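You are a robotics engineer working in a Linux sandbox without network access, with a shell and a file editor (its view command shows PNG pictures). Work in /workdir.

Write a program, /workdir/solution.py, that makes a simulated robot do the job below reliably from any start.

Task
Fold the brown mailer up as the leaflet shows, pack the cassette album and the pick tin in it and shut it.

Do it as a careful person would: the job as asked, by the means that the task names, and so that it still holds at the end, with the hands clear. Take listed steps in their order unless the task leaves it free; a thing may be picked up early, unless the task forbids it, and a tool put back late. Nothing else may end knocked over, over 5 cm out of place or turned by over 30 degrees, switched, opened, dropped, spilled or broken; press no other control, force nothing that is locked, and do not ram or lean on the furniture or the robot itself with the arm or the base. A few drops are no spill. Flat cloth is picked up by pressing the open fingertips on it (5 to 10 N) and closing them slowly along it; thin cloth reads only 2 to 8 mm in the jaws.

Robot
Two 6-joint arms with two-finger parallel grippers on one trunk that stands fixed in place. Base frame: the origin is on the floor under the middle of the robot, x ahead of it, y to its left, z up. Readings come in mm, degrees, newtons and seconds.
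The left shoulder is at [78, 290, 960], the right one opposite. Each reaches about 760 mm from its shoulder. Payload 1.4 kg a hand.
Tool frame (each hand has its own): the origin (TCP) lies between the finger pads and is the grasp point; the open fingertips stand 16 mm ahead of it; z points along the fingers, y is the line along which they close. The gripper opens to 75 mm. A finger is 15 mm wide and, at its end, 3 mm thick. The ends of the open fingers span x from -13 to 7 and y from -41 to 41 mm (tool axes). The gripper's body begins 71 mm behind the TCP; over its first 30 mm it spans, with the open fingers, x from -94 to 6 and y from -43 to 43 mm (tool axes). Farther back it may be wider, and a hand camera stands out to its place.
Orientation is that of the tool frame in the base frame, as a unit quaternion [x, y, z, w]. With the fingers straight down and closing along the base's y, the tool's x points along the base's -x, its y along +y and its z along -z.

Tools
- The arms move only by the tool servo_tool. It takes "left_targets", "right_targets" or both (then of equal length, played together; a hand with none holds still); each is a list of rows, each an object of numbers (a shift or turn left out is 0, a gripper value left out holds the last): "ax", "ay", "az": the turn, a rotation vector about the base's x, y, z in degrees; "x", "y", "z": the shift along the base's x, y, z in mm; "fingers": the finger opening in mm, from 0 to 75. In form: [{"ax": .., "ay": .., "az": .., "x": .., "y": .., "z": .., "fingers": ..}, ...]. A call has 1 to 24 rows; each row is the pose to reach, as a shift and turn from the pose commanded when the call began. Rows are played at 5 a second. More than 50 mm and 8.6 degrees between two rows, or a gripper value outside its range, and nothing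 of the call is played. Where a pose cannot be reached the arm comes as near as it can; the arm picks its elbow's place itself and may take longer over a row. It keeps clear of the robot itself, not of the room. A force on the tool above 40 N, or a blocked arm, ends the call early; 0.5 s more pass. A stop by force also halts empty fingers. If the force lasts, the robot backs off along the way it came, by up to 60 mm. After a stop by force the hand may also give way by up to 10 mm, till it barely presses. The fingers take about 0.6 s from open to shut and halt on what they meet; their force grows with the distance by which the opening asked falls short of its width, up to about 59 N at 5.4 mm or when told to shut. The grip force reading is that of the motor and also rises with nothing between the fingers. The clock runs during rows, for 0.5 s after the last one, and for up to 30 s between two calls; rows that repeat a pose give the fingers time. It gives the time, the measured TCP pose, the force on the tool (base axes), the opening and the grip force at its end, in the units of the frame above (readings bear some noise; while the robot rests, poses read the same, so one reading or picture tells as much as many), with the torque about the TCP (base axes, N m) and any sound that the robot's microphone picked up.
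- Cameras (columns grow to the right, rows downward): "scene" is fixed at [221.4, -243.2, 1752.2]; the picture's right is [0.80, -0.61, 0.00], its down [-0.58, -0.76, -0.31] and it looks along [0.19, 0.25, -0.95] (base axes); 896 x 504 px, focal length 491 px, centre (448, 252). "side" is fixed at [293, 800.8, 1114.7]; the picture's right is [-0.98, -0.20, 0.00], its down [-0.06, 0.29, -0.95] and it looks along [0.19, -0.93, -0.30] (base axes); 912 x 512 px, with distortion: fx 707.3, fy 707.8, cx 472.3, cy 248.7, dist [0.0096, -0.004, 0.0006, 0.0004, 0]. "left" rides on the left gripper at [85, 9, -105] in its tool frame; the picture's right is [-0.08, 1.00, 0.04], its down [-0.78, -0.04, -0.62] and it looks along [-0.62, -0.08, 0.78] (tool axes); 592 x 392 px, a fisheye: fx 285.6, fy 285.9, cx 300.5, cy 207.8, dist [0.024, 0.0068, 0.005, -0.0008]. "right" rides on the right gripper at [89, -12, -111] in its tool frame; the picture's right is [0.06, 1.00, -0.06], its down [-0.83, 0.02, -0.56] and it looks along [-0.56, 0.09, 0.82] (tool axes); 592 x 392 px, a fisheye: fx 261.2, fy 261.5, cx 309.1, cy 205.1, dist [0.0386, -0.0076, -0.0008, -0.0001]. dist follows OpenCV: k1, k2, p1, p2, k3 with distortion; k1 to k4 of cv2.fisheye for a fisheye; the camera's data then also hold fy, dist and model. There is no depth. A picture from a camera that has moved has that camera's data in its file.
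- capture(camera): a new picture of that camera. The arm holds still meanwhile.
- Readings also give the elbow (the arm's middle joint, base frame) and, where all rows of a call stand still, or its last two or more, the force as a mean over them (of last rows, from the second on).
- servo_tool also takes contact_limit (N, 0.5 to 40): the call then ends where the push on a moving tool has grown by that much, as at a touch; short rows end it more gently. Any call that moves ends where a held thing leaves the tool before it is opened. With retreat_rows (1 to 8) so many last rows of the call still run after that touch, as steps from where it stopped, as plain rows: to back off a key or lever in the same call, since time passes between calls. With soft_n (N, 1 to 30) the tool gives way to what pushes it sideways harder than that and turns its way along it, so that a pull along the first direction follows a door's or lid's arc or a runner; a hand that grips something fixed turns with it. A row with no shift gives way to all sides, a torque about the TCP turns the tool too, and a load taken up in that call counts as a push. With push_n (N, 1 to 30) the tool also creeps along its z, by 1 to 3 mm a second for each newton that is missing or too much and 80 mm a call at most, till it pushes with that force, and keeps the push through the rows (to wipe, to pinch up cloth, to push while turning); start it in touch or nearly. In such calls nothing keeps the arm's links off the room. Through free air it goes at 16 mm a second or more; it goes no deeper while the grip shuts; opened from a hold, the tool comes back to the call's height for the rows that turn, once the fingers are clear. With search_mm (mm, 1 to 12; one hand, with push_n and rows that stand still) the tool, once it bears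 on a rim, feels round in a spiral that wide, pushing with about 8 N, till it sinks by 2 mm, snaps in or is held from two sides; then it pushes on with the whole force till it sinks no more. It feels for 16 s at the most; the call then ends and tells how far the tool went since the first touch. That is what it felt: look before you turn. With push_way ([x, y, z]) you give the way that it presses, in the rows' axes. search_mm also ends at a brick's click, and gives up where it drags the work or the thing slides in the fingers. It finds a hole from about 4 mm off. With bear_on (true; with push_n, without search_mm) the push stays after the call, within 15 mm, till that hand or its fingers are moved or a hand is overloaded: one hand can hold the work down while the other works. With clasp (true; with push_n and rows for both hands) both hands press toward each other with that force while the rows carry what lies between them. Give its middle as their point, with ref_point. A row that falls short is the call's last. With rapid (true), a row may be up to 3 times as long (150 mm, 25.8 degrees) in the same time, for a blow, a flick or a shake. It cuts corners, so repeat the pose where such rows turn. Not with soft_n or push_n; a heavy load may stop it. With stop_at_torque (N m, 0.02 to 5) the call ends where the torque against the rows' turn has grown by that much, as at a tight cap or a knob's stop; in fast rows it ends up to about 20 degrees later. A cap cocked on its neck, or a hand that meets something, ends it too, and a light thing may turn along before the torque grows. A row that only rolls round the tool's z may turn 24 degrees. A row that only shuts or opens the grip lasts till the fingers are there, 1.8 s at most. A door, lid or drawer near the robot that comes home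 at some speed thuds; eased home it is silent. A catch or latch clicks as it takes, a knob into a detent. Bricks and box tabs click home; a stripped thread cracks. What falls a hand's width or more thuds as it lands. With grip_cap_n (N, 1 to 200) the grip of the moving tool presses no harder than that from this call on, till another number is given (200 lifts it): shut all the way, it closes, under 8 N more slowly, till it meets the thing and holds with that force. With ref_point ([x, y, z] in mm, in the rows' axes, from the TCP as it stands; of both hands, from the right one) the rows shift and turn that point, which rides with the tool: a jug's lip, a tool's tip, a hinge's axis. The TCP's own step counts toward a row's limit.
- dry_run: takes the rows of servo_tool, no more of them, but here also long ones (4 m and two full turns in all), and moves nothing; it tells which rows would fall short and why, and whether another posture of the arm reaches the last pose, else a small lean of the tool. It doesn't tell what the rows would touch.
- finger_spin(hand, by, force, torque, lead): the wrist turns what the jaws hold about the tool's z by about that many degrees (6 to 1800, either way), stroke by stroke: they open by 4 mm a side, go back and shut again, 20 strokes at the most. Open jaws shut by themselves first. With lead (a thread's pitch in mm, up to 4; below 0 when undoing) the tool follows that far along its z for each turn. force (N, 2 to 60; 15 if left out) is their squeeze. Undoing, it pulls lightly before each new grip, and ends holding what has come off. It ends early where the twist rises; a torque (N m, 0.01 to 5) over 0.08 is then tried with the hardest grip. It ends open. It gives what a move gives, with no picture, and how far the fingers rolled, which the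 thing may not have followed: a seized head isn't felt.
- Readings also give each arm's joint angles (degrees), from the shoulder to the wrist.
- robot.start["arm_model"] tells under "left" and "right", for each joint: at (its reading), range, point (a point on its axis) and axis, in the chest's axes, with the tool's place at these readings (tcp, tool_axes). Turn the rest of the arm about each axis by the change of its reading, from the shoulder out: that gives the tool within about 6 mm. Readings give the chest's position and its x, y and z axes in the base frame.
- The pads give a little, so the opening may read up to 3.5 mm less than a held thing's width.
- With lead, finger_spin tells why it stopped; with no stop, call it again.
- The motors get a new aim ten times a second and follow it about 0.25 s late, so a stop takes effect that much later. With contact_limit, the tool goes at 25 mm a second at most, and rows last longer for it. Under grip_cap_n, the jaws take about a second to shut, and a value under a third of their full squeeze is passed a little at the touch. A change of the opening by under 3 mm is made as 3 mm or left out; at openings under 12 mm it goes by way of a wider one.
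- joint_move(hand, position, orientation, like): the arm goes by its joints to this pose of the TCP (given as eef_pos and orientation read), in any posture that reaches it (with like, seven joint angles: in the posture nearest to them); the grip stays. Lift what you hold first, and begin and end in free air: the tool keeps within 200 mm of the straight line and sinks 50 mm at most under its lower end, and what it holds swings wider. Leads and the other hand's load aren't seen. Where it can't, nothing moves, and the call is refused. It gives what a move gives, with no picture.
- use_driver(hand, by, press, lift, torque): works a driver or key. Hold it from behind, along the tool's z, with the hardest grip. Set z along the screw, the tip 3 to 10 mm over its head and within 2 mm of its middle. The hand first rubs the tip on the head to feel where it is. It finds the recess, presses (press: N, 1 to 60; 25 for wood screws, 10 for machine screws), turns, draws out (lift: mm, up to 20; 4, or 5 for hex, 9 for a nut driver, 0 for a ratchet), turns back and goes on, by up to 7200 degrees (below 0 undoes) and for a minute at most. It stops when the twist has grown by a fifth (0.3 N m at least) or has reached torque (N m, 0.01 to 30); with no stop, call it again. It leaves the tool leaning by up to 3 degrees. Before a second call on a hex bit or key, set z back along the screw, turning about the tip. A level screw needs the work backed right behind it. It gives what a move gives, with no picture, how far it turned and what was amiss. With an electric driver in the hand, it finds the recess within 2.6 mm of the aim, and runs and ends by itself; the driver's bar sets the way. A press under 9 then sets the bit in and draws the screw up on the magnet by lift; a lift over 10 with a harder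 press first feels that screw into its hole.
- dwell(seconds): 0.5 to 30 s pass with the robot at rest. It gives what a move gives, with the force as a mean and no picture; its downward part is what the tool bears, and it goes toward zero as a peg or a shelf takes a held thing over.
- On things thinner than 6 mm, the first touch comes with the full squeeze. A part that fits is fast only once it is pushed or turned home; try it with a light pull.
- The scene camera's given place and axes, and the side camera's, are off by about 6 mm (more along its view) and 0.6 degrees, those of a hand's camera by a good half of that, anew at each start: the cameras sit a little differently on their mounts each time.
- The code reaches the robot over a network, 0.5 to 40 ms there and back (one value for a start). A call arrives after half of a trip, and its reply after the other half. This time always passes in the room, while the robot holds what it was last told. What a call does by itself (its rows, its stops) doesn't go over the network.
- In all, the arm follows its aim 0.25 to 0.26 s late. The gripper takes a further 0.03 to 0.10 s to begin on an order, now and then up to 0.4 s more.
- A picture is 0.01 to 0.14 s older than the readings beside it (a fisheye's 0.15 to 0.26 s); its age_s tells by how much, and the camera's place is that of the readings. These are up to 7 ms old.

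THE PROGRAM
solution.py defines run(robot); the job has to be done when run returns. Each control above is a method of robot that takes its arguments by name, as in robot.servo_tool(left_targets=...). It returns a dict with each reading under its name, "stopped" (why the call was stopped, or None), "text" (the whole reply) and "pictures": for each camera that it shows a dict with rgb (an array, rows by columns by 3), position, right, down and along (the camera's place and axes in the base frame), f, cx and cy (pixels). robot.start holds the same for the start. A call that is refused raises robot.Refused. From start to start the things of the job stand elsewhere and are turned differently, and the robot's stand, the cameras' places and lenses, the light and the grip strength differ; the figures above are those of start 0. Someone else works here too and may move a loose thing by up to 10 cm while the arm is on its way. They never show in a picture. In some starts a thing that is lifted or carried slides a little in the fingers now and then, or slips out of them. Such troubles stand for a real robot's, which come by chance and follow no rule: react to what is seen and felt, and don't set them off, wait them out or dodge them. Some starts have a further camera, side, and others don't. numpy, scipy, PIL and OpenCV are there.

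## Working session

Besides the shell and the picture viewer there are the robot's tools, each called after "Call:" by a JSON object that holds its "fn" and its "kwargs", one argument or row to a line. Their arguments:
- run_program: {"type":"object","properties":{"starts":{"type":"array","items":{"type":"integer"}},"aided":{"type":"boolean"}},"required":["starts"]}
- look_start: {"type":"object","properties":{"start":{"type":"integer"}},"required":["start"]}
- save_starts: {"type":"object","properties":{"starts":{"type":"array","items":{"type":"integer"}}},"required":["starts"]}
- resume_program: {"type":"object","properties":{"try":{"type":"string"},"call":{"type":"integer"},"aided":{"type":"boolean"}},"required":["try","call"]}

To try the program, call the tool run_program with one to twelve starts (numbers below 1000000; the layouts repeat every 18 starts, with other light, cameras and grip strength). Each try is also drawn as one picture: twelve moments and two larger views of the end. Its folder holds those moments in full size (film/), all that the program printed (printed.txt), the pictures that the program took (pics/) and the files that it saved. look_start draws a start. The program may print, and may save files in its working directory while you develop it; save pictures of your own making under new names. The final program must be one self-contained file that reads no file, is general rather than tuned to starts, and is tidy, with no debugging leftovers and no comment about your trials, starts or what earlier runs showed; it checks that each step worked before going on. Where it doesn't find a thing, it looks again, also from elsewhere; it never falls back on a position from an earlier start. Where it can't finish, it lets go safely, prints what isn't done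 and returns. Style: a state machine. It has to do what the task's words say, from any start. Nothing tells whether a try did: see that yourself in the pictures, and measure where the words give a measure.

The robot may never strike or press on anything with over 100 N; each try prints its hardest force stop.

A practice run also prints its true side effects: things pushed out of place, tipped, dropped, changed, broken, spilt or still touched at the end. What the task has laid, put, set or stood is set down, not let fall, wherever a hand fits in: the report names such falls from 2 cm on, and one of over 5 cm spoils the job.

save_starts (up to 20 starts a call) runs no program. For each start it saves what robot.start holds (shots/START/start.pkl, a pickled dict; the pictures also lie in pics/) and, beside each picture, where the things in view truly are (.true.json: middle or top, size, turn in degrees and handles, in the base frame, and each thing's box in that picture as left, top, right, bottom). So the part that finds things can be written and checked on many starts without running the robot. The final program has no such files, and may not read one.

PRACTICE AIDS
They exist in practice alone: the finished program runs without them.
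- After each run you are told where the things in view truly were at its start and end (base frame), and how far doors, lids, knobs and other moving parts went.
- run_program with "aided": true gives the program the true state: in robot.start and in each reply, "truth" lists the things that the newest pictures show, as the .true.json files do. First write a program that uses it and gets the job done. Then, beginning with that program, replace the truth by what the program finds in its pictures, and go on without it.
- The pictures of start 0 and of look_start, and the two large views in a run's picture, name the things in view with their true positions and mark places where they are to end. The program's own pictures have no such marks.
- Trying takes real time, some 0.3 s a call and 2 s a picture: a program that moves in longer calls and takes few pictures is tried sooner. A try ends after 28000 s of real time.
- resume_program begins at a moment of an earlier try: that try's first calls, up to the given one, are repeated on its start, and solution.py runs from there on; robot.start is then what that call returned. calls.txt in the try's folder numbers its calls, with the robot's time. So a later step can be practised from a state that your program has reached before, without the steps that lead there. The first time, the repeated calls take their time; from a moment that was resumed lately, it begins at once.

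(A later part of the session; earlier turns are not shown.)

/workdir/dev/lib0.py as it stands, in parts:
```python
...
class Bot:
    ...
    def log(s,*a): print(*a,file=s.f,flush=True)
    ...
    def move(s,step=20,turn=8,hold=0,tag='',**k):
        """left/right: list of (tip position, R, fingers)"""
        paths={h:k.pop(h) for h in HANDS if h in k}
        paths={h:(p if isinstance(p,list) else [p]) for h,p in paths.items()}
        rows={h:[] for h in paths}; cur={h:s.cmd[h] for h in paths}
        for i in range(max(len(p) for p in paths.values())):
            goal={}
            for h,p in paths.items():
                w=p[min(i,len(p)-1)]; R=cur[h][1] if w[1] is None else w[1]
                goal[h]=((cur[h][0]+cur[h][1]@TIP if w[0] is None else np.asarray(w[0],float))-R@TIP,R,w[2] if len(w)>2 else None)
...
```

```bash
mkdir -p /workdir/src && cd /workdir && cat > src/a_geometry.py <<'E'
import cv2
import numpy as np
from scipy.spatial.transform import Rotation

HANDS = ("left", "right")
SIDE = {"left": 1, "right": -1}
HAND = {1: "left", -1: "right"}
UP = np.array([0.0, 0.0, 1.0])


class Failed(Exception):
    """A step did not have the effect that it should have."""


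# ---------------------------------------------------------------- geometry

def sin(degrees):
    return np.sin(np.radians(degrees))


def cos(degrees):
    return np.cos(np.radians(degrees))


def atan(y, x):
    return np.degrees(np.arctan2(y, x))


def unit(v):
    v = np.asarray(v, float)
    return v / (np.linalg.norm(v, axis=-1, keepdims=True) + 1e-12)


def rot(axis, degrees):
    c, s = cos(degrees), sin(degrees)
    if axis == "x":
        return np.array([[1, 0, 0], [0, c, -s], [0, s, c]])
    if axis == "y":
        return np.array([[c, 0, s], [0, 1, 0], [-s, 0, c]])
    return np.array([[c, -s, 0], [s, c, 0], [0, 0, 1]])


def turn(vector):
    """The matrix of a rotation vector in degrees."""
    return Rotation.from_rotvec(np.radians(vector)).as_matrix()


def turn_vector(matrix):
    return np.degrees(Rotation.from_matrix(matrix).as_rotvec())


def frame(z, x):
    """Axes with the given z, and an x as near as can be to the given one."""
    z = unit(z)
    x = unit(np.asarray(x, float) - z * np.dot(x, z))
    return np.column_stack([x, np.cross(z, x), z])


# ---------------------------------------------------------------- the arms

JOINT_RANGE = np.array([[-148, 173], [-88, 118], [2, 175], [-88, 88], [2, 178], [-118, 118]])
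JOINT_MIDDLE = np.array([30, 40, 100, 30, 90, 40])
STIFFNESS = np.array([330, 350, 330, 17, 16, 10.0])             # N m per radian
FRICTION_LAG = np.array([0.15, 0.27, 0.27, 0.42, 0.45, 0.45])   # degrees
WRIST_TO_TCP = np.array([44, 0, 166.9])
UPPER_ARM, FOREARM, WRIST_LINK, ELBOW_BEND = 264.0, 252.24, 73.9, 13.76


def forward(side, q):
    """TCP, tool axes, and each joint's point and axis."""
    point, axes = np.array([60.0, side * 300, 960]), np.eye(3)
    chain = (("z", -side, 0, (20, 0, 0)), ("y", 1, 0, (0, 0, UPPER_ARM)), ("y", 1, 0, (-60, 0, 245)),
             ("y", 1, 0, (0, 0, WRIST_LINK)), ("x", -side, 90, (0, 0, 0)), ("z", -side, 0, WRIST_TO_TCP))
    points, spins = [], []
    for angle, (axis, sign, zero, link) in zip(q, chain):
        points.append(point)
        spins.append(sign * axes[:, "xyz".index(axis)])
        axes = axes @ rot(axis, sign * (angle - zero))
        point = point + axes @ link
    return point, axes, np.array(points), np.array(spins)


def inverse(side, tcp, axes):
    """Joint angles for a tool pose, and how far the nearest limit is."""
    wrist = tcp - axes @ WRIST_TO_TCP - [60, side * 300, 960]
    yaw = atan(wrist[1], wrist[0])
    rest = rot("z", -yaw) @ axes
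    pitch = atan(rest[0, 2], rest[2, 2]) % 360
    rest = rot("y", -pitch) @ rest
    swing = atan(-rest[1, 2], rest[2, 2])
    rest = rot("x", -swing) @ rest
    out = np.hypot(wrist[0], wrist[1]) - 20 - WRIST_LINK * sin(pitch)
    up = wrist[2] - WRIST_LINK * cos(pitch)
    span = np.hypot(out, up)
    elbow = np.degrees(np.arccos(np.clip(
        (span ** 2 - UPPER_ARM ** 2 - FOREARM ** 2) / (2 * UPPER_ARM * FOREARM), -1, 1)))
    shoulder = atan(out, up) - atan(FOREARM * sin(elbow), UPPER_ARM + FOREARM * cos(elbow))
    q = np.array([-side * yaw, shoulder, elbow + ELBOW_BEND, pitch - shoulder - elbow - ELBOW_BEND,
                  90 - side * swing, -side * atan(rest[1, 0], rest[0, 0])])
    return q, min(np.min(q - JOINT_RANGE[:, 0]), np.min(JOINT_RANGE[:, 1] - q), UPPER_ARM + FOREARM - span)


def levers(side, q, at):
    """How a point of the tool moves with each joint, in metres per radian."""
    tcp, axes, points, spins = forward(side, q)
    return np.cross(spins, tcp + axes @ at - points) / 1000


def joint_error(side, q, error):
    """By how much the joints differ from their readings: offset, sag and gain."""
    weight = -5 * levers(side, q, (0, 0, -100))[:, 2]
    return error[:6] + error[6:12] * weight + error[12:] * (q - JOINT_MIDDLE) / 50
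E
cat > src/b_model.py <<'E'


# ---------------------------------------------------------------- the mailer
# Its own axes: u from the front wall toward the lid, v to the left, z up from the table.

CARD = 3.0
RIM = 6.6
CUT, CREASE, SLOT = range(3)


class Panel:
    """A panel of the flat blank. Its outline begins and ends on its crease."""

    def __init__(self, parent, outline, bare=()):
        self.parent = parent
        self.outline = np.array(outline, float)
        self.bare = bare
        along = unit(self.outline[-1] - self.outline[0])
        away = self.outline.mean(0) - self.outline[0]
        self.out = np.append(unit(away - along * (away @ along)), 0)
        self.axis = np.cross(self.out, UP)
        self.pivot = np.append((self.outline[0] + self.outline[-1]) / 2, CARD / 2)


def cut_blank(size):
    """The panels of a blank with this half length, half width and wall height."""
    a, b, h = size
    ear, top, wing = a - 3.3, b + h - 1, a - 11
    ear_end, lid_end, rim, end = ear + 0.92 * b, top + 2 * b - 5, a + h + RIM, a + 2 * h + 2.5
    flap = 0.83 * h
    tuck = [(lid_end, wing - 2), (lid_end + 0.6 * flap, wing - 2), (lid_end + 0.88 * flap, wing - 7.5),
            (lid_end + flap, wing - 20)]
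    panels = {
        "base": Panel(None, [(-b, a), (b, a), (b, -a), (-b, -a)], (0, 1, 2)),
        "front": Panel("base", [(-b, ear), (-top, ear), (-top, 12), (-top, -12), (-top, -ear), (-b, -ear)], (0, 2, 4)),
        "back": Panel("base", [(b, ear), (top, ear), (top, -ear), (b, -ear)], (0, 1, 2)),
        "lid": Panel("back", [(top, wing), (lid_end, wing), (lid_end, -wing), (top, -wing)], (0, 1, 2)),
        "tuck": Panel("lid", tuck + [(u, -v) for u, v in tuck[::-1]]),
    }
    ear_shape = np.array([(b + 3, ear), (b + 3, ear_end - 4), (b + 7, ear_end), (b + 0.68 * h, ear_end),
                          (top - 3.5, ear + 0.55 * b), (top - 2, ear)])
    wing_shape = np.array([(top + 3, wing), (top + 0.1 * h, wing + 0.26 * flap), (top + 0.25 * h, wing + 0.54 * flap),
                           (top + 0.49 * h, wing + 0.79 * flap), (top + 0.83 * h, wing + flap),
                           (lid_end - 0.45 * h, wing + flap), (lid_end - 0.14 * h, wing)])
    outer_shape = np.array([(-b - 1.5, a), (-b - 1.5, a + h), (b + 1.5, a + h), (b + 1.5, a)])
    rim_shape = np.array([(2.5 - b, a + h), (2.5 - b, rim), (b - 2.5, rim), (b - 2.5, a + h)])
    inner_shape = np.array([(2.5 - b, rim), (5 - b, end), (12 - 0.52 * b, end), (0.52 * b - 12, end),
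                            (b - 5, end), (b - 2.5, rim)])
    for hand, s in SIDE.items():
        panels[hand + " front ear"] = Panel("front", ear_shape * [-1, s])
        panels[hand + " back ear"] = Panel("back", ear_shape * [1, s])
        panels[hand + " wing"] = Panel("lid", wing_shape * [1, s])
        panels[hand + " outer"] = Panel("base", outer_shape * [1, s], (1,))
        panels[hand + " rim"] = Panel(hand + " outer", rim_shape * [1, s], (0, 1, 2))
        panels[hand + " inner"] = Panel(hand + " rim", inner_shape * [1, s], (1, 3))
    return panels


USUAL_SIZE = np.array([96.0, 59.0, 57.5])
USUAL_BLANK = cut_blank(USUAL_SIZE)
FOLDS = list(USUAL_BLANK)[1:]


def place_panels(values):
    """The panels, and for each the turn and shift that take it from the flat blank into the room."""
    panels = cut_blank(values["size"])
    places = {"base": (rot("z", values["place"][2]), np.append(values["place"][:2], values["table"]))}
    for name in FOLDS:
        panel = panels[name]
        axes, origin = places[panel.parent]
        folded = axes @ turn(panel.axis * values[name])
        places[name] = (folded, origin + (axes - folded) @ panel.pivot)
    return panels, places


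def mailer_lines(values):
    """Points along cuts, creases and slots: place, outward way, face normal, kind and panel."""
    panels, places = place_panels(values)
    a, b, _ = values["size"]
    points, outward, normals, kinds, owners = [], [], [], [], []
    for number, (name, panel) in enumerate(panels.items()):
        corners, usual = panel.outline, USUAL_BLANK[name].outline
        lines = [(corners[i], corners[i + 1], CUT, np.hypot(*(usual[i] - usual[i + 1])) // 7)
                 for i in range(len(corners) - 1) if i not in panel.bare]
        if panel.parent:
            lines.append((corners[-1], corners[0], CREASE, np.hypot(*(usual[0] - usual[-1])) // 10))
        else:
            lines += [(np.array([u - 9, v]), np.array([u + 9, v]), SLOT, 4)
                      for u in (-0.52 * b, 0.52 * b) for v in (RIM - a, a - RIM)]
        axes, origin = places[name]
        for start, end, kind, count in lines:
            count = int(count)
            way = end - start
            out = np.array([way[1], -way[0]]) / np.hypot(*way)
            out *= np.sign(out @ (start - corners.mean(0)))
            flat = start + np.outer((np.arange(count) + 0.5) / max(count, 1), way)
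            points.append(origin + flat @ axes[:, :2].T + axes[:, 2] * CARD / 2)
            outward += [axes[:, :2] @ out] * count
            normals += [axes[:, 2]] * count
            kinds += [kind] * count
            owners += [number] * count
    return np.vstack(points), np.array(outward), np.array(normals), np.array(kinds), np.array(owners)


def hidden_by_mailer(values, eye, points):
    """Which points have a panel between them and the eye."""
    panels, places = place_panels(values)
    hidden = np.zeros(len(points), bool)
    for name, panel in panels.items():
        axes, origin = places[name]
        start, way = (points - origin) @ axes, unit(eye - points) @ axes
        depth = CARD / 2 - start[:, 2]
        distance = depth / (way[:, 2] + 1e-9)
        hit = (start + way * distance[:, None])[:, None, :2] - panel.outline
        sides = unit(np.roll(panel.outline, -1, 0) - panel.outline)
        inside = hit[..., 0] * sides[:, 1] - hit[..., 1] * sides[:, 0]
        hidden |= (distance > 0) & (np.abs(depth) > 1) & ((inside.min(1) > -1) | (inside.max(1) < 1))
    return hidden
E
cat > src/c_vision.py <<'E'


# ---------------------------------------------------------------- pictures

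DIRECTIONS = 8
FINGER_APEX = np.array([5.5, 1.2, 16.0])


def sample(image, pixels):
    pixels = np.asarray(pixels, np.float32)
    return cv2.remap(image, pixels[..., 0], pixels[..., 1], cv2.INTER_LINEAR, borderValue=0)


class View:
    """One picture with its lens. `joints` is given for a camera that rides on a hand."""

    def __init__(self, camera, picture, joints=None):
        self.camera, self.lens, self.joints = camera, picture, joints
        self.name = f"view {id(self)}"
        self.eye = np.array(picture["position"], float)
        self.axes = frame(picture["along"], picture["right"])
        if joints is not None:
            tcp, axes = forward(SIDE[camera], joints)[:2]
            self.eye, self.axes = (self.eye - tcp) @ axes, axes.T @ self.axes
        rgb = cv2.GaussianBlur(picture["rgb"].astype(np.float32), (0, 0), 0.7)
        self.colour = np.log(rgb + 6) @ np.float32([[0.4, 2, 0], [0.45, -2, -1.5], [0.15, 0, 1.5]])
        self.colour[..., 1:] = cv2.GaussianBlur(self.colour[..., 1:], (0, 0), 1.0)
        light = cv2.morphologyEx(rgb.max(2), cv2.MORPH_CLOSE, np.ones((9, 9)))
        self.lit = cv2.erode((light > 0.35 * np.percentile(light, 75)).astype(np.float32), np.ones((5, 5)))

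    def pose(self, values):
        """Where the camera truly is."""
        mount = values[self.camera + " camera"]
        eye, axes = self.eye + self.axes @ mount[:3], self.axes @ turn(mount[3:])
        if self.joints is None:
            return eye, axes
        side = SIDE[self.camera]
        q = self.joints + joint_error(side, self.joints, values[self.camera + " joints"]) + values.get(self.name, 0)
        tcp, tool = forward(side, q)[:2]
        return tcp + tool @ eye, tool @ axes

    def project(self, pose, points):
        x, y, z = np.moveaxis((points - pose[0]) @ pose[1], -1, 0)
        lens, k = self.lens, self.lens.get("dist")
        if lens.get("model") == "fisheye":
            radius = np.hypot(x, y) + 1e-9
            angle = np.arctan2(radius, z)
            scale = angle * np.polyval([k[3], k[2], k[1], k[0], 1], np.minimum(angle, 1.5) ** 2) / radius
            x, y = x * scale, y * scale
        else:
            x, y = x / np.maximum(z, 1), y / np.maximum(z, 1)
            if k is not None:
                r = np.minimum(x * x + y * y, 2)
                scale = np.polyval([k[4], k[1], k[0], 1], r)
                x, y = (x * scale + 2 * k[2] * x * y + k[3] * (r + 2 * x * x),
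                        y * scale + 2 * k[3] * x * y + k[2] * (r + 2 * y * y))
        return np.stack([lens["f"] * x + lens["cx"], lens.get("fy", lens["f"]) * y + lens["cy"]], -1)

    def edge_maps(self, radius):
        """For each direction: how much more edge there is within the radius than round about."""
        gx, gy = (cv2.Sobel(self.colour, cv2.CV_32F, i, 1 - i, scale=1 / 8) for i in (1, 0))
        slopes = [np.linalg.norm(gx * cos(a) + gy * sin(a), axis=2) for a in np.arange(DIRECTIONS) * 180 / DIRECTIONS]
        disc = cv2.getStructuringElement(cv2.MORPH_ELLIPSE, (2 * radius + 1,) * 2)
        maps = []
        for i, along in enumerate(slopes):
            edge = np.maximum(slopes[i - DIRECTIONS // 2] - 1.5 * along - 0.006, 0).astype(np.float32)
            edge = cv2.GaussianBlur(cv2.dilate(edge / (edge + 0.03) * self.lit, disc), (0, 0), 0.5 + radius / 2)
            edge -= cv2.blur(edge, (31 + 4 * radius,) * 2) * self.lit
            edge[[0, -1]] = edge[:, [0, -1]] = 0
            maps.append(edge)
        return np.array(maps)

    def edge_scores(self, maps, pose, points, tangents):
        pixels = self.project(pose, points)
        way = self.project(pose, points + tangents) - pixels
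        direction = np.rint(np.arctan2(way[..., 1], way[..., 0]) * DIRECTIONS / np.pi).astype(int) % DIRECTIONS
        column, row = np.moveaxis(np.clip(np.rint(pixels), 0, np.array(maps.shape[:0:-1]) - 1).astype(int), -1, 0)
        return maps[direction, row, column]

    def match(self, values, lines, reach):
        """Finds the mailer's lines within reach of where they should be: numbers, pixels, normals."""
        pose = self.pose(values)
        points, outward, normals, kinds, _ = lines
        pixels = self.project(pose, points)
        along = unit(self.project(pose, points + np.cross(normals, outward)) - pixels)
        across = along[:, ::-1] * [1, -1]
        scale = ((self.project(pose, points + outward) - pixels) * across).sum(1)
        across *= np.sign(scale)[:, None]
        half = np.abs(((self.project(pose, points + normals * CARD / 2) - pixels) * across).sum(1))
        dark = (kinds != CUT) | ((((pose[0] - points) * outward).sum(1) > 0) & (half > 0.3))
        half = np.where(kinds == CUT, half, 2 * np.abs(scale))[:, None]
        steps = np.arange(-reach - 1, reach + 1.5, 0.5)

        def read(image, offset):
            spots = pixels[:, None] + (steps + offset)[..., None] * across[:, None]
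            return np.mean([sample(image, spots + k * along[:, None]) for k in (-3, -1, 1, 3)], 0)

        inside, outside = read(self.colour, -half - 1.5), read(self.colour, half + 1.5)
        middle = (read(self.colour, -half / 2) + read(self.colour, half / 2))[..., 0] / 2
        ridge = np.minimum(inside, outside)[..., 0] * 0.6 + (inside + outside)[..., 0] * 0.2 - middle
        step = np.linalg.norm(read(self.colour, half + 1) - read(self.colour, half - 1), axis=2) - 0.03
        strength = np.where(dark[:, None], ridge, step)
        liking = np.maximum(strength, 0) * np.exp(-0.7 * (steps / reach) ** 2)
        peaks = (strength[:, 1:-1] >= strength[:, :-2]) & (strength[:, 1:-1] > strength[:, 2:])
        i, k = np.arange(len(points)), (liking[:, 1:-1] * peaks).argmax(1) + 1
        before, best, after = strength[i, k - 1], strength[i, k], strength[i, k + 1]
        offset = steps[k] + 0.25 * (before - after) / (before - 2 * best + after - 1e-9)
        good = peaks[i, k - 1] & (best > 0.025) & (read(self.lit, 0 * half)[i, k] > 0.99)
        good &= ~hidden_by_mailer(values, pose[0], points)
        if good.any():
            tint = inside[i, k, 1:]
            good &= np.linalg.norm(tint - np.median(tint[good], 0), axis=1) < 0.3
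        return i[good], (pixels + across * offset[:, None])[good], across[good]

    def fingertips(self, opening):
        """The pixels of the two fingertips, which stand dark against the card."""
        light = cv2.resize(self.colour[..., 0], None, fx=4, fy=4, interpolation=cv2.INTER_CUBIC)
        found = []
        for s in (-1, 1):
            apex = FINGER_APEX * [1, s, 1] + [0, s * opening / 2, 0]
            pixel, root = self.project((self.eye, self.axes), np.array([apex, apex - [5, 0, 15]]))
            left, top = (4 * pixel - 100).astype(int)
            patch = light[top:top + 240, left:left + 200]
            dark = patch < np.log(np.exp(np.percentile(patch, [4, 60])).mean())
            _, labels, stats, _ = cv2.connectedComponentsWithStats(dark.astype(np.uint8))
            spots = (np.argwhere(labels == 1 + stats[1:, 4].argmax())[:, ::-1] + [left, top] - 1.5) / 4
            height = spots @ unit(pixel - root)
            found.append(spots[height > height.max() - 1.5].mean(0))
        return np.array(found)


class Belief:
    """What is known of the arms, the cameras and the mailer: named values with their covariance."""

    def __init__(self):
        self.values, self.cov = {}, np.zeros((0, 0))
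        self.random = np.random.default_rng(0)
        self.set("place", [375, 0, 0], [70, 100, 20])
        self.set("table", 740, 12)
        self.set("size", USUAL_SIZE, [5, 4, 3])
        for name in FOLDS:
            self.set(name, 0, 0)
        for camera in ("scene", "side"):
            self.set(camera + " camera", np.zeros(6), [6, 6, 12, 0.6, 0.6, 0.6])
        for hand in HANDS:
            self.set(hand + " camera", np.zeros(6), [4, 4, 6, 0.4, 0.4, 0.4])
            self.set(hand + " joints", np.zeros(18),
                     [1, 1, 1, 2.5, 2.5, 3, 0, 0.3, 0.4, 1.5, 1.5, 1, 0.3, 0.3, 0.3, 0.3, 0.3, 0.3])

    def __getitem__(self, name):
        value = self.values[name]
        return value[0] if len(value) == 1 else value

    def slots(self, *names):
        owners = np.array([name for name, value in self.values.items() for _ in value])
        return np.concatenate([np.flatnonzero(owners == name) for name in names])

    def drop(self, name):
        if name in self.values:
            slots = self.slots(name)
            self.cov = np.delete(np.delete(self.cov, slots, 0), slots, 1)
            del self.values[name]

    def set(self, name, value, spread):
        self.drop(name)
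        self.values[name] = np.array(value, float, ndmin=1)
        self.cov = np.pad(self.cov, (0, len(self.values[name])))
        self.doubt(name, spread)

    def doubt(self, name, spread):
        slots = self.slots(name)
        self.cov[slots, slots] += np.square(spread)

    def spread(self, name):
        return np.sqrt(np.diag(self.cov)[self.slots(name)])

    def moved(self, change):
        ends = np.cumsum([len(value) for value in self.values.values()])
        return {name: value + change[end - len(value):end] for (name, value), end in zip(self.values.items(), ends)}

    def slopes(self, function, names):
        """A function's value, and its derivatives by those of the named values that are in doubt."""
        value = function(self.values)
        slopes = np.zeros(value.shape + (len(self.cov),))
        for slot in self.slots(*names):
            if self.cov[slot, slot] > 0:
                slopes[..., slot] = (function(self.moved(0.01 * (np.arange(len(self.cov)) == slot))) - value) / 0.01
        return value, slopes

    def seen_from(self, view, points, slopes):
        """Points of the room and their derivatives, in a camera's axes."""
        names = [name for name in (view.camera + " camera", view.camera + " joints", view.name) if name in self.values]
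        pose, pose_slopes = self.slopes(lambda values: np.vstack(view.pose(values)), names)
        return ((points - pose[0]) @ pose[1:],
                pose[1:].T @ (slopes - pose_slopes[0]) + np.tensordot(points - pose[0], pose_slopes[1:], 1))

    def weigh(self, slopes, misses, noise, done):
        """The change that best explains the misses, outliers apart, and the covariance after it."""
        change = np.zeros(len(self.cov))
        for _ in range(5):
            weighted = slopes.T / (4 * (noise ** 2 + (misses - slopes @ change) ** 2))
            cov = np.linalg.solve(np.eye(len(change)) + self.cov @ (weighted @ slopes), self.cov)
            change = cov @ (weighted @ (misses + slopes @ done)) - done
        return change, (cov + cov.T) / 2

    def learn_fingertips(self, view, opening):
        def pixels(values):
            mount = values[view.camera + " camera"]
            tips = np.array([FINGER_APEX * [1, s, 1] + [0, s * opening / 2, 0] for s in (-1, 1)])
            return view.project((view.eye + view.axes @ mount[:3], view.axes @ turn(mount[3:])), tips).ravel()

        expected, slopes = self.slopes(pixels, [view.camera + " camera"])
        misses = view.fingertips(opening).ravel() - expected
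        if np.abs(misses[:2] - misses[2:]).max() < 14:
            gain = self.cov @ slopes.T @ np.linalg.inv(slopes @ self.cov @ slopes.T + np.eye(4))
            self.values, self.cov = self.moved(gain @ misses), self.cov - gain @ slopes @ self.cov

    def search(self, view, radii, count=2500):
        """Tries many states drawn from the belief, ever more closely, and takes the one that fits the edges best."""
        level = (np.zeros(3), np.eye(3))
        strengths, ways = np.linalg.eigh(self.cov)
        root = ways * np.sqrt(np.maximum(strengths, 0))
        points, outward, normals, kinds, _ = mailer_lines(self.values)
        eye, axes = view.pose(self.values)
        use = (kinds != CREASE) & ~hidden_by_mailer(self.values, eye, points)
        points, slopes = self.seen_from(view, *self.slopes(lambda v: mailer_lines(v)[0][use], SHAPE))
        tangents = np.cross(normals, outward)[use] @ axes
        slopes = slopes @ root
        angular = np.cross(slopes, (points / (points ** 2).sum(1)[:, None])[..., None], axis=1) * view.lens["f"]
        _, sizes, modes = np.linalg.svd(angular.reshape(-1, len(root)) / np.sqrt(len(points)), full_matrices=False)
        sizes, modes = sizes[:12], modes[:12]
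        slopes = (slopes @ modes.T).astype(np.float32)
        draws = self.random.normal(size=(count, 12)) * 1.2 * np.minimum(1, sizes / radii[0])
        for radius in radii:
            maps = view.edge_maps(radius)
            for _ in range(2):
                draws[-1] = 0
                scores = view.edge_scores(maps, level, points + np.tensordot(draws, slopes, (1, 2)), tangents).sum(1)
                order = np.argsort(0.15 * (draws ** 2).sum(1) - scores)
                best = draws[order[:40]]
                jitter = self.random.normal(size=(960, 12)) * np.minimum(0.4, 0.5 * radius / (sizes + 1e-9))
                draws = np.vstack([best, np.repeat(best, 24, 0) + jitter])
        change = root @ modes.T @ best[0]
        self.values = self.moved(change)
        return change

    def refine(self, views, reaches, done=0):
        """Fits all values to the lines in the views. Gives the numbers of the points that agree, view by view."""
        done = done + np.zeros(len(self.cov))
        level = (np.zeros(3), np.eye(3))
        for reach in reaches:
            lines = mailer_lines(self.values)
            points, point_slopes = self.slopes(lambda values: mailer_lines(values)[0], SHAPE)
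            slopes, misses, agreeing = [], [], []
            for view in views:
                numbers, pixels, across = view.match(self.values, lines, reach)
                seen, seen_slopes = self.seen_from(view, points[numbers], point_slopes[numbers])
                expected = view.project(level, seen)
                lens = ((view.project(level, seen[:, None] + 0.01 * np.eye(3)) - expected[:, None]) * across[:, None]).sum(2)
                slopes.append(np.einsum("ij,ijk->ik", lens / 0.01, seen_slopes))
                misses.append(((pixels - expected) * across).sum(1))
                agreeing.append(numbers[np.abs(misses[-1]) < 1.2])
            change, cov = self.weigh(np.vstack(slopes), np.concatenate(misses), max(0.6, reach / 5), done)
            self.values, done = self.moved(change), done + change
        self.cov = cov
        return agreeing


SHAPE = ["place", "table", "size"] + FOLDS
PLAY = [0.1, 0.1, 0.12, 0.2, 0.2, 0.2]
E
cat > dev/t6.py <<'E'
import sys,pickle,time,json
for f in ('a_geometry','b_model','c_vision'): exec(open(f'src/{f}.py').read())
np.set_printoptions(precision=1,suppress=True,linewidth=170)
def draw(view,B,Z=1):
    im=cv2.resize(view.lens['rgb'][:,:,::-1],None,fx=Z,fy=Z,interpolation=cv2.INTER_CUBIC); L=mailer_lines(B.values); pose=view.pose(B.values); hid=hidden_by_mailer(B.values,pose[0],L[0])
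    for p,k in zip(view.project(pose,L[0])[~hid],L[3][~hid]): cv2.circle(im,tuple(map(int,(p+.5)*Z)),1,[(255,0,0),(0,255,0),(0,0,255)][k],-1)
    return im
if __name__=='__main__':
  for st in range(18):
    S=pickle.load(open(f'shots/{st}/start.pkl','rb')); t=json.load(open(f'shots/{st}/pics/000_scene.true.json')); t=t if isinstance(t,list) else t['things']
    t=[x for x in t if x['name']=='brown mailer']
    B=Belief(); v=View('scene',S['pictures']['scene']); t0=time.time()
    d=B.search(v,(5,3,2),8000); d=d+B.search(v,(3,2,1)) if 0 else d; n=B.refine([v],(5,3,2,2),d)
    print(st,len(n[0]),B['place'],B['table'].round(),B['size'],t and (B['place']-np.r_[t[0]['centre'][:2],t[0]['yaw']+90],np.array(t[0]['size'][:2])/2),round(time.time()-t0,1))
E
OMP_NUM_THREADS=1 python3 dev/t6.py
```

```text
0 326 [379.7  23.1  -2.8] 742.0 [97.4 56.6 58.9] (array([-6.3,  0.1,  0.2]), array([98. , 56.5])) 1.0
1 372 [ 437.6 -102.1    1. ] 743.0 [91.4 58.7 61.7] (array([-11.4,  10.9,   1. ]), array([91. , 58.5])) 0.8
2 312 [335.7  20.    7.4] 738.0 [95.2 58.6 55.6] (array([ -0.3, -11. ,   0.4]), array([97., 59.])) 0.8
3 337 [343.8   3.3   4. ] 744.0 [99.4 56.4 55.8] (array([-6.2,  2.3,  0. ]), array([100.5,  55.5])) 0.9
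4 285 [366.1 -28.7 -17. ] 744.0 [100.7  57.5  60.8] (array([  7.1, -11.7,  -0. ]), array([102.,  57.])) 0.8
5 299 [298.7 -31.1 -12.2] 743.0 [97.7 65.1 55.7] (array([ 1.7, -4.1,  0.8]), array([97.5, 64.5])) 1.0
6 235 [361.3  97.3  -3.6] 741.0 [88.8 63.8 57.8] (array([ 4.3,  8.3, -0.6]), array([88.5, 63. ])) 0.8
7 180 [357.2 -79.4   9.7] 741.0 [97.6 55.5 60.5] (array([-1.8, -1.4, -0.3]), array([100.5,  56. ])) 0.8
8 304 [404.6  64.8 -12.5] 745.0 [99.6 56.3 60. ] (array([ 1.6,  4.8, -0.5]), array([100.,  56.])) 0.9
9 210 [407.5 -44.3   0.6] 746.0 [97.  57.9 62.1] (array([-9.5,  0.7, -0.4]), array([99., 57.])) 0.8
10 305 [440.6 124.4  -1.1] 741.0 [99.2 53.9 58. ] (array([-7.4, -3.6, -0.1]), array([100. ,  53.5])) 1.0
11 47 [292.3 100.5  16.9] 742.0 [99.  57.6 58.7] (array([-11.7,  91.5, -10.1]), array([93.5, 55.5])) 0.9
12 39 [260.6 239.9   7. ] 729.0 [82.6 47.8 54.1] (array([-104.4,  257.9,  -20. ]), array([93.5, 60. ])) 0.9
13 339 [418.4  71.7   1.3] 745.0 [102.5  56.4  58.3] (array([-18.6,  -5.3,   0.3]), array([102.5,  55.5])) 1.0
14 239 [296.4 -58.1   3.6] 745.0 [102.2  59.7  60.4] (array([-3.6,  1.9, -0.4]), array([103. ,  59.5])) 0.8
15 272 [390.2  52.4   4.2] 742.0 [95.  59.3 59.8] (array([-4.8, -1.6,  0.2]), array([96. , 59.5])) 1.0
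16 326 [321.3 -49.1  -4.2] 743.0 [98.  61.5 59.7] (array([-10.7,  -7.1,  -0.2]), array([98.5, 61.5])) 0.8
17 262 [ 344.6 -114.6    0.6] 745.0 [95.  62.1 62.5] (array([ 2.6, -1.6, -0.4]), array([94., 61.])) 0.8
```

```bash
cd /workdir && cat > dev/t7.py <<'E'
import sys,copy; sys.path.insert(0,'dev')
from t6 import *
import t6
np.set_printoptions(precision=1,suppress=True,linewidth=170)
def joints(h,L): return inverse(SIDE[h],np.array(L[h+'_eef_pos']),Rotation.from_quat(L[h+'_orientation']).as_matrix())[0]
def tip(B,v,own):
    s=SIDE[v.camera]; q=v.joints+joint_error(s,v.joints,B[v.camera+' joints'])+(B[v.name] if own else 0); p,R=forward(s,q)[:2]
    return (p+R@[0,0,16]-np.r_[B['place'][:2],B['table']])@rot('z',B['place'][2])
for st in '02':
    D=pickle.load(open(f'runs/014_start{st}/data.pkl','rb'))
    B=Belief(); v=View('scene',D[0][2]); d=B.search(v,(5,3,2),8000); n=B.refine([v],(5,3,2,2),d); print(len(n[0]),B['place'],B['table'],B['size'])
    Ls=[x for x in D if x[0]=='left']; Rs=[x for x in D if x[0]=='right']; E=[]
    for i,(h,L,c) in enumerate([x for p in zip(Ls,Rs) for x in p][:44]):
        t0=time.time(); v=View(h,c,joints(h,L))
        if i<2: B.learn_fingertips(v,L[h+'_finger_gap'])
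        B.set(v.name,np.zeros(6),PLAY); a=tip(B,v,0)
        d=B.search(v,(8,4,2)) if i<10 else 0
        n=B.refine([v],(6,3,2),d); e=tip(B,v,1)-a; B.drop(v.name); E.append(e)
        if i<16 or i==43: print(i,h,len(n[0]),e,B['place'],B['table'].round(1),B['size'],round(time.time()-t0,1))
    print(np.sqrt(np.mean(np.square(E[16:]),0)),np.abs(E[16:]).max(0))
    for h in HANDS: print(B[h+' camera'],B[h+' joints'])
E
OMP_NUM_THREADS=1 python3 dev/t7.py
```

```text
339 [380.   23.4  -2.8] 742.0152061677572 [97.5 56.4 59.1]
0 left 231 [-2.7 -6.2  6.1] [392.2  27.2  -3. ] 740.7 [97.8 56.5 59. ] 0.6
1 right 248 [ 5.1  1.6 -0.8] [386.2  23.5  -3.1] 741.1 [97.5 56.3 58.9] 0.5
2 left 179 [ 0.7 -0.9 -0.5] [388.7  24.1  -3.4] 738.0 [98.  56.5 59.2] 0.6
3 right 273 [-1.8 -4.2 -0.6] [389.1  25.1  -3.4] 739.8 [98.  56.6 59.2] 0.5
4 left 249 [ 0.4  0.5 -0.2] [389.2  25.5  -3.4] 740.2 [98.1 56.6 59.1] 0.5
5 right 250 [ 2.2  1.6 -1.4] [388.5  25.   -3.4] 740.9 [98.  56.6 59.1] 0.5
6 left 233 [-0.7 -1.  -0.2] [389.3  25.4  -3.6] 741.3 [98.2 56.7 59.2] 0.6
7 right 253 [0.5 0.2 1.2] [389.7  24.5  -3.5] 738.4 [98.2 56.7 59.2] 0.6
8 left 289 [ 1.  -0.7  1.2] [389.5  24.6  -3.5] 738.2 [98.1 56.6 59.1] 0.6
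9 right 197 [0.1 1.2 1.3] [389.4  23.9  -3.5] 737.2 [98.2 56.6 59.1] 0.6
10 left 219 [0.5 0.9 0.1] [389.4  24.   -3.5] 737.5 [98.2 56.6 59.1] 0.1
11 right 236 [ 0.5 -0.5 -0.4] [389.3  24.   -3.5] 737.3 [98.2 56.6 59.1] 0.1
12 left 240 [-0.3  0.5 -0.3] [389.2  23.8  -3.5] 737.6 [98.2 56.5 59.1] 0.1
13 right 239 [-1.   0.2  1.1] [389.3  24.   -3.5] 737.3 [98.2 56.5 59.1] 0.1
14 left 199 [-0.4  2.3  0.1] [390.3  23.6  -3.7] 737.4 [98.2 56.6 59.1] 0.1
15 right 255 [0.3 1.6 0.4] [389.6  22.8  -3.8] 737.0 [98.2 56.6 59.1] 0.1
43 right 203 [1.4 0.1 0.2] [388.5  20.   -4. ] 738.1 [98.  56.4 58.9] 0.1
[0.7 0.8 0.5] [1.4 2.5 1.1]
[ 2.7 -1.5 -6.7  0.2  0.4  0.3] [ 1.6 -0.1 -0.2 -2.2  1.8 -2.6  0.   0.1  0.   0.6  1.2  0.6  0.1  0.1  0.   0.1  0.1 -0.1]
[-4.7  1.8  4.6  0.5 -0.   0. ] [-1.8 -0.4  1.1 -0.6 -2.1  1.3  0.  -0.   0.4  0.3  0.7 -0.2 -0.  -0.  -0.  -0.1 -0.1 -0.1]
314 [337.   20.3   7.4] 738.598225920914 [95.2 58.7 55.6]
0 left 266 [ 6.3 -4.   4.6] [323.1  32.2   7.6] 734.6 [95.3 58.3 55.3] 0.6
1 right 219 [-9.8 -3.2 -3.6] [324.   29.1   7.8] 732.3 [95.5 58.4 55.3] 0.5
2 left 224 [-4.4  2.   1.2] [325.4  29.6   7.8] 728.2 [96.  58.6 55.5] 0.5
3 right 173 [-0.1 -0.1  0.5] [325.3  29.3   7.8] 728.8 [96.2 58.8 55.6] 0.6
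4 left 189 [ 0.2 -0.4  0.2] [325.5  29.9   7.7] 728.7 [96.3 58.8 55.6] 0.5
5 right 150 [ 0.6  1.2 -3.4] [324.5  28.5   7.8] 731.1 [95.8 58.4 55.4] 0.5
6 left 228 [ 2.1 -0.2  0. ] [325.3  30.    7.6] 731.0 [96.  58.5 55.4] 0.5
7 right 192 [-1.4  1.1 -0.4] [324.8  31.1   7.4] 731.0 [96.  58.5 55.4] 0.6
8 left 225 [-0.7 -1.9 -0.7] [324.7  31.7   7.4] 731.8 [96.1 58.5 55.4] 0.5
9 right 133 [0.1 0.4 0.3] [325.   31.6   7.4] 731.7 [96.  58.4 55.3] 0.5
10 left 294 [-0.   0.  -0.3] [324.8  32.1   7.4] 731.9 [96.  58.4 55.3] 0.1
11 right 218 [ 0.2 -0.7 -0.7] [324.8  31.9   7.4] 732.1 [96.  58.4 55.3] 0.1
12 left 231 [0.9 1.2 0.5] [324.7  32.1   7.4] 732.5 [96.  58.4 55.2] 0.1
13 right 236 [0.6 0.1 0. ] [324.7  32.1   7.4] 732.4 [96.  58.4 55.2] 0.1
14 left 261 [-0.6 -0.2 -0.2] [324.4  32.3   7.4] 732.1 [96.  58.4 55.2] 0.1
15 right 216 [-0.2 -1.1 -0.8] [324.6  31.9   7.4] 732.1 [96.1 58.4 55.3] 0.1
43 right 176 [ 1.4  1.1 -0.5] [324.6  32.    7.5] 733.2 [96.4 58.5 55.4] 0.1
[0.7 0.7 0.6] [1.4 1.6 1.1]
[ 5.2  1.8  3.7 -0.4  0.4  0.2] [ 0.3  0.1  0.   2.5  0.4 -3.4  0.   0.1  0.   1.   0.8 -0.6 -0.4  0.1 -0.1 -0.2  0.1 -0.1]
[-0.4  2.1  3.2 -0.2  0.2  0.1] [ 1.2  0.4 -0.4  2.4  3.2  4.9  0.  -0.   0.3  0.5  1.3 -0.2 -0.1  0.1  0.   0.  -0.2 -0. ]
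```

```bash
cd /workdir && cat > dev/t8.py <<'E'
import sys,copy; sys.path.insert(0,'dev')
from t6 import *
from scipy.optimize import least_squares
np.set_printoptions(precision=1,suppress=True,linewidth=170)
def joints(h,L): return inverse(SIDE[h],np.array(L[h+'_eef_pos']),Rotation.from_quat(L[h+'_orientation']).as_matrix())[0]
for st in '02':
    D=pickle.load(open(f'runs/014_start{st}/data.pkl','rb'))
    O,yaw,size={'0':([386.4,23.2,737.2],-2.9,(98,56.5,59)),'2':([336,31,730.3],7,(97,58.9,55.7))}[st]
    B=Belief(); B.set('size',size,0); B.set('place',O[:2]+[yaw],0); B.set('table',O[2],0)
    for h in HANDS:
        V=[];T=[]
        for i,(hh,L,c) in enumerate([x for x in D if x[0]==h]):
            v=View(h,c,joints(h,L)); B.set(v.name,np.zeros(6),np.array(PLAY)*4)
            d=B.search(v,(8,4,2)) if i<3 else 0
            n=B.refine([v],(8,4,2),d); lines=mailer_lines(B.values); k,px,ac=v.match(B.values,lines,2); B.drop(v.name)
            V.append((v,lines[0][k],px,ac))
            if L[h+'_finger_gap']>30: T.append((L[h+'_finger_gap'],v.fingertips(L[h+'_finger_gap'])))
            v.colour=v.lit=None
        s=SIDE[h]
        for name,sb,sr,sg in (('none',.01,.001,1),('shift',20,.001,1),('shift+rot',20,2,1),('shift+rot nosag',20,2,.01)):
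            sig=np.r_[[6,6,8,.4,.4,.4],[2,2,2,3,3,3],np.array([.01,1,1,2,2,2]+[.01]*6)*sg,[sb]*3,[sr]*2]
            def res(x):
                x=x*sig; o=[]
                for v,X,px,ac in V:
                    p,R=v.pose({h+' camera':x[:6],h+' joints':x[6:24]}); Q=turn([x[27],x[28],0]); p=Q@(p-O)+O+x[24:27]
                    o.append(((v.project((p,Q@R),X)-px)*ac).sum(1))
                return np.r_[np.concatenate(o),3*x/sig]
            o=least_squares(res,np.zeros(29),loss='soft_l1',max_nfev=15); x=o.x*sig
            v=V[0][0]; pose=(v.eye+v.axes@x[:3],v.axes@turn(x[3:6]))
            a=least_squares(lambda a:np.concatenate([(v.project(pose,np.array([a*[1,s,1]+[0,s*g/2,0] for s in(-1,1)]))-t).ravel() for g,t in T]),[5,1,16.],loss='cauchy')
            print(st,h,name,np.median(np.abs(o.fun)).round(2),x[:6],x[6:12],x[13:18],x[24:],'apex',a.x,np.median(a.fun.reshape(-1,2),0))
E
OMP_NUM_THREADS=1 python3 dev/t8.py
```

```text
0 left none 0.83 [ 0.7 -1.7 -7.7  0.   0.8  0.4] [ 1.2 -0.8  2.  -2.9  1.6 -2.2] [ 0.2 -0.7  1.6  1.4  1.2] [-0. -0. -0. -0. -0.] apex [9.1 0.5 9.5] [ 0.6 -0. ]
0 left shift 0.75 [ 2.4 -0.7 -6.9  0.2  0.4  0.1] [ 0.5 -1.4  0.5 -1.7  1.9 -2.8] [ 0.6 -0.6  1.1  0.9  0.3] [-8.1 -3.4 -4.7  0.  -0. ] apex [ 6.3  1.3 12.5] [0.2 0. ]
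0 left shift+rot 0.75 [ 2.6 -0.7 -6.9  0.2  0.4  0.1] [ 0.5 -1.4  0.4 -1.8  1.9 -2.7] [ 0.5 -0.6  1.   0.9  0.2] [-8.1 -3.5 -4.5  0.1 -0.1] apex [ 5.9  1.4 13.2] [0.1 0.1]
0 left shift+rot nosag 0.76 [ 2.6  0.3 -7.8  0.   0.4  0.2] [ 0.5 -0.3 -0.3 -2.1  1.9 -2.7] [0.2 0.  0.  0.  0. ] [-8.5 -3.  -3.2  0.1 -0.1] apex [ 5.   1.5 12.1] [0. 0.]
0 right none 0.84 [-4.6  2.3  4.2  0.5  0.2  0.1] [-1.5 -0.3  0.8 -0.4 -2.2  0.9] [0.1 0.2 0.7 0.3 1.2] [ 0. -0.  0. -0. -0.] apex [ 6.7  0.9 12.1] [-0.3 -0. ]
0 right shift 0.73 [-3.2  1.5  4.   0.4 -0.2 -0.1] [-0.8 -0.7  1.5 -0.7 -2.5  1.3] [0.2 0.1 0.5 0.9 0.8] [ 6.2 -3.8  1.3 -0.  -0. ] apex [ 8.5  0.4 10.3] [-0.8 -0. ]
0 right shift+rot 0.68 [-4.6  1.9  3.5  0.4 -0.1  0. ] [-0.8  0.3  1.2 -0.6 -2.8  1.5] [0.2 0.1 0.5 1.2 1. ] [ 7.9 -3.   5.6 -0.1 -1. ] apex [ 5.2  1.7 14.8] [-0. -0.]
0 right shift+rot nosag 0.69 [-4.4  3.   2.5  0.3 -0.1 -0. ] [-0.8 -0.2  1.4 -0.5 -2.8  1.5] [0.2 0.  0.1 0.  0. ] [ 7.3 -3.7  0.5 -0.4 -0.7] apex [ 4.8  1.6 12.7] [-0. -0.]
2 left none 0.92 [ 7.2  3.2  3.5 -0.5 -0.2 -0.1] [-0.2  2.6 -3.6  2.9  1.  -4. ] [-0.2  1.1  0.1  0.  -2.5] [0.4 0.  0.  0.  0. ] apex [ 2.2  2.8 18.1] [-0.2 -0. ]
2 left shift 0.73 [ 5.5  2.9  2.9 -0.5  0.1  0.1] [ 0.6 -0.8  0.7  2.1  0.7 -3.3] [0.4 0.1 0.5 0.4 0.1] [14.5 -0.6 -2.6 -0.  -0. ] apex [ 5.5  1.6 13.5] [-0.1 -0. ]
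2 left shift+rot 0.74 [ 5.6  2.8  3.  -0.4  0.1  0.1] [ 0.6 -0.2  0.4  2.1  0.7 -3.2] [ 0.3  0.2  0.6  0.8 -0. ] [14.9 -0.8 -0.1 -0.2 -0.3] apex [ 5.3  1.8 14.2] [-0.1 -0. ]
2 left shift+rot nosag 0.74 [ 5.5  3.8  2.1 -0.5  0.1  0.1] [ 0.7 -0.2  0.6  2.1  0.7 -3.2] [0.3 0.  0.3 0.  0. ] [15.1 -0.8 -1.8 -0.1 -0.3] apex [ 4.8  1.8 13. ] [-0.1 -0. ]
2 right none 0.83 [-1.3  1.4  3.8  0.   0.6  0.1] [ 0.   1.8 -2.2  2.6  3.2  4.6] [-0.3  0.5  1.1  1.1  0.3] [ 0. -0.  0. -0. -0.] apex [ 5.9  1.8 17.3] [0.  0.3]
2 right shift 0.73 [ 0.2  1.8  2.5 -0.2  0.2  0.1] [ 0.5 -0.1 -0.1  2.4  3.   4.9] [ 0.1 -0.   0.9  1.2  0.4] [ 8.8  0.6 -2.8 -0.  -0. ] apex [ 8.6  0.7 11.6] [-1.   0.3]
2 right shift+rot 0.69 [-0.7  2.2  2.1 -0.2  0.3  0.2] [ 0.5 -0.1 -0.   2.6  2.8  5. ] [ 0.2 -0.2  0.9  1.1  0.7] [ 9.2  0.8 -3.5 -0.3 -0.4] apex [ 6.2  1.6 14.5] [-0.1  0.3]
2 right shift+rot nosag 0.7 [-0.7  3.2  1.  -0.4  0.4  0.2] [ 0.5  0.1 -0.2  2.5  2.9  5. ] [0.1 0.  0.2 0.  0. ] [ 9.1  0.3 -5.5 -0.5 -0.3] apex [ 5.8  1.5 12.5] [-0.2  0.3]
```

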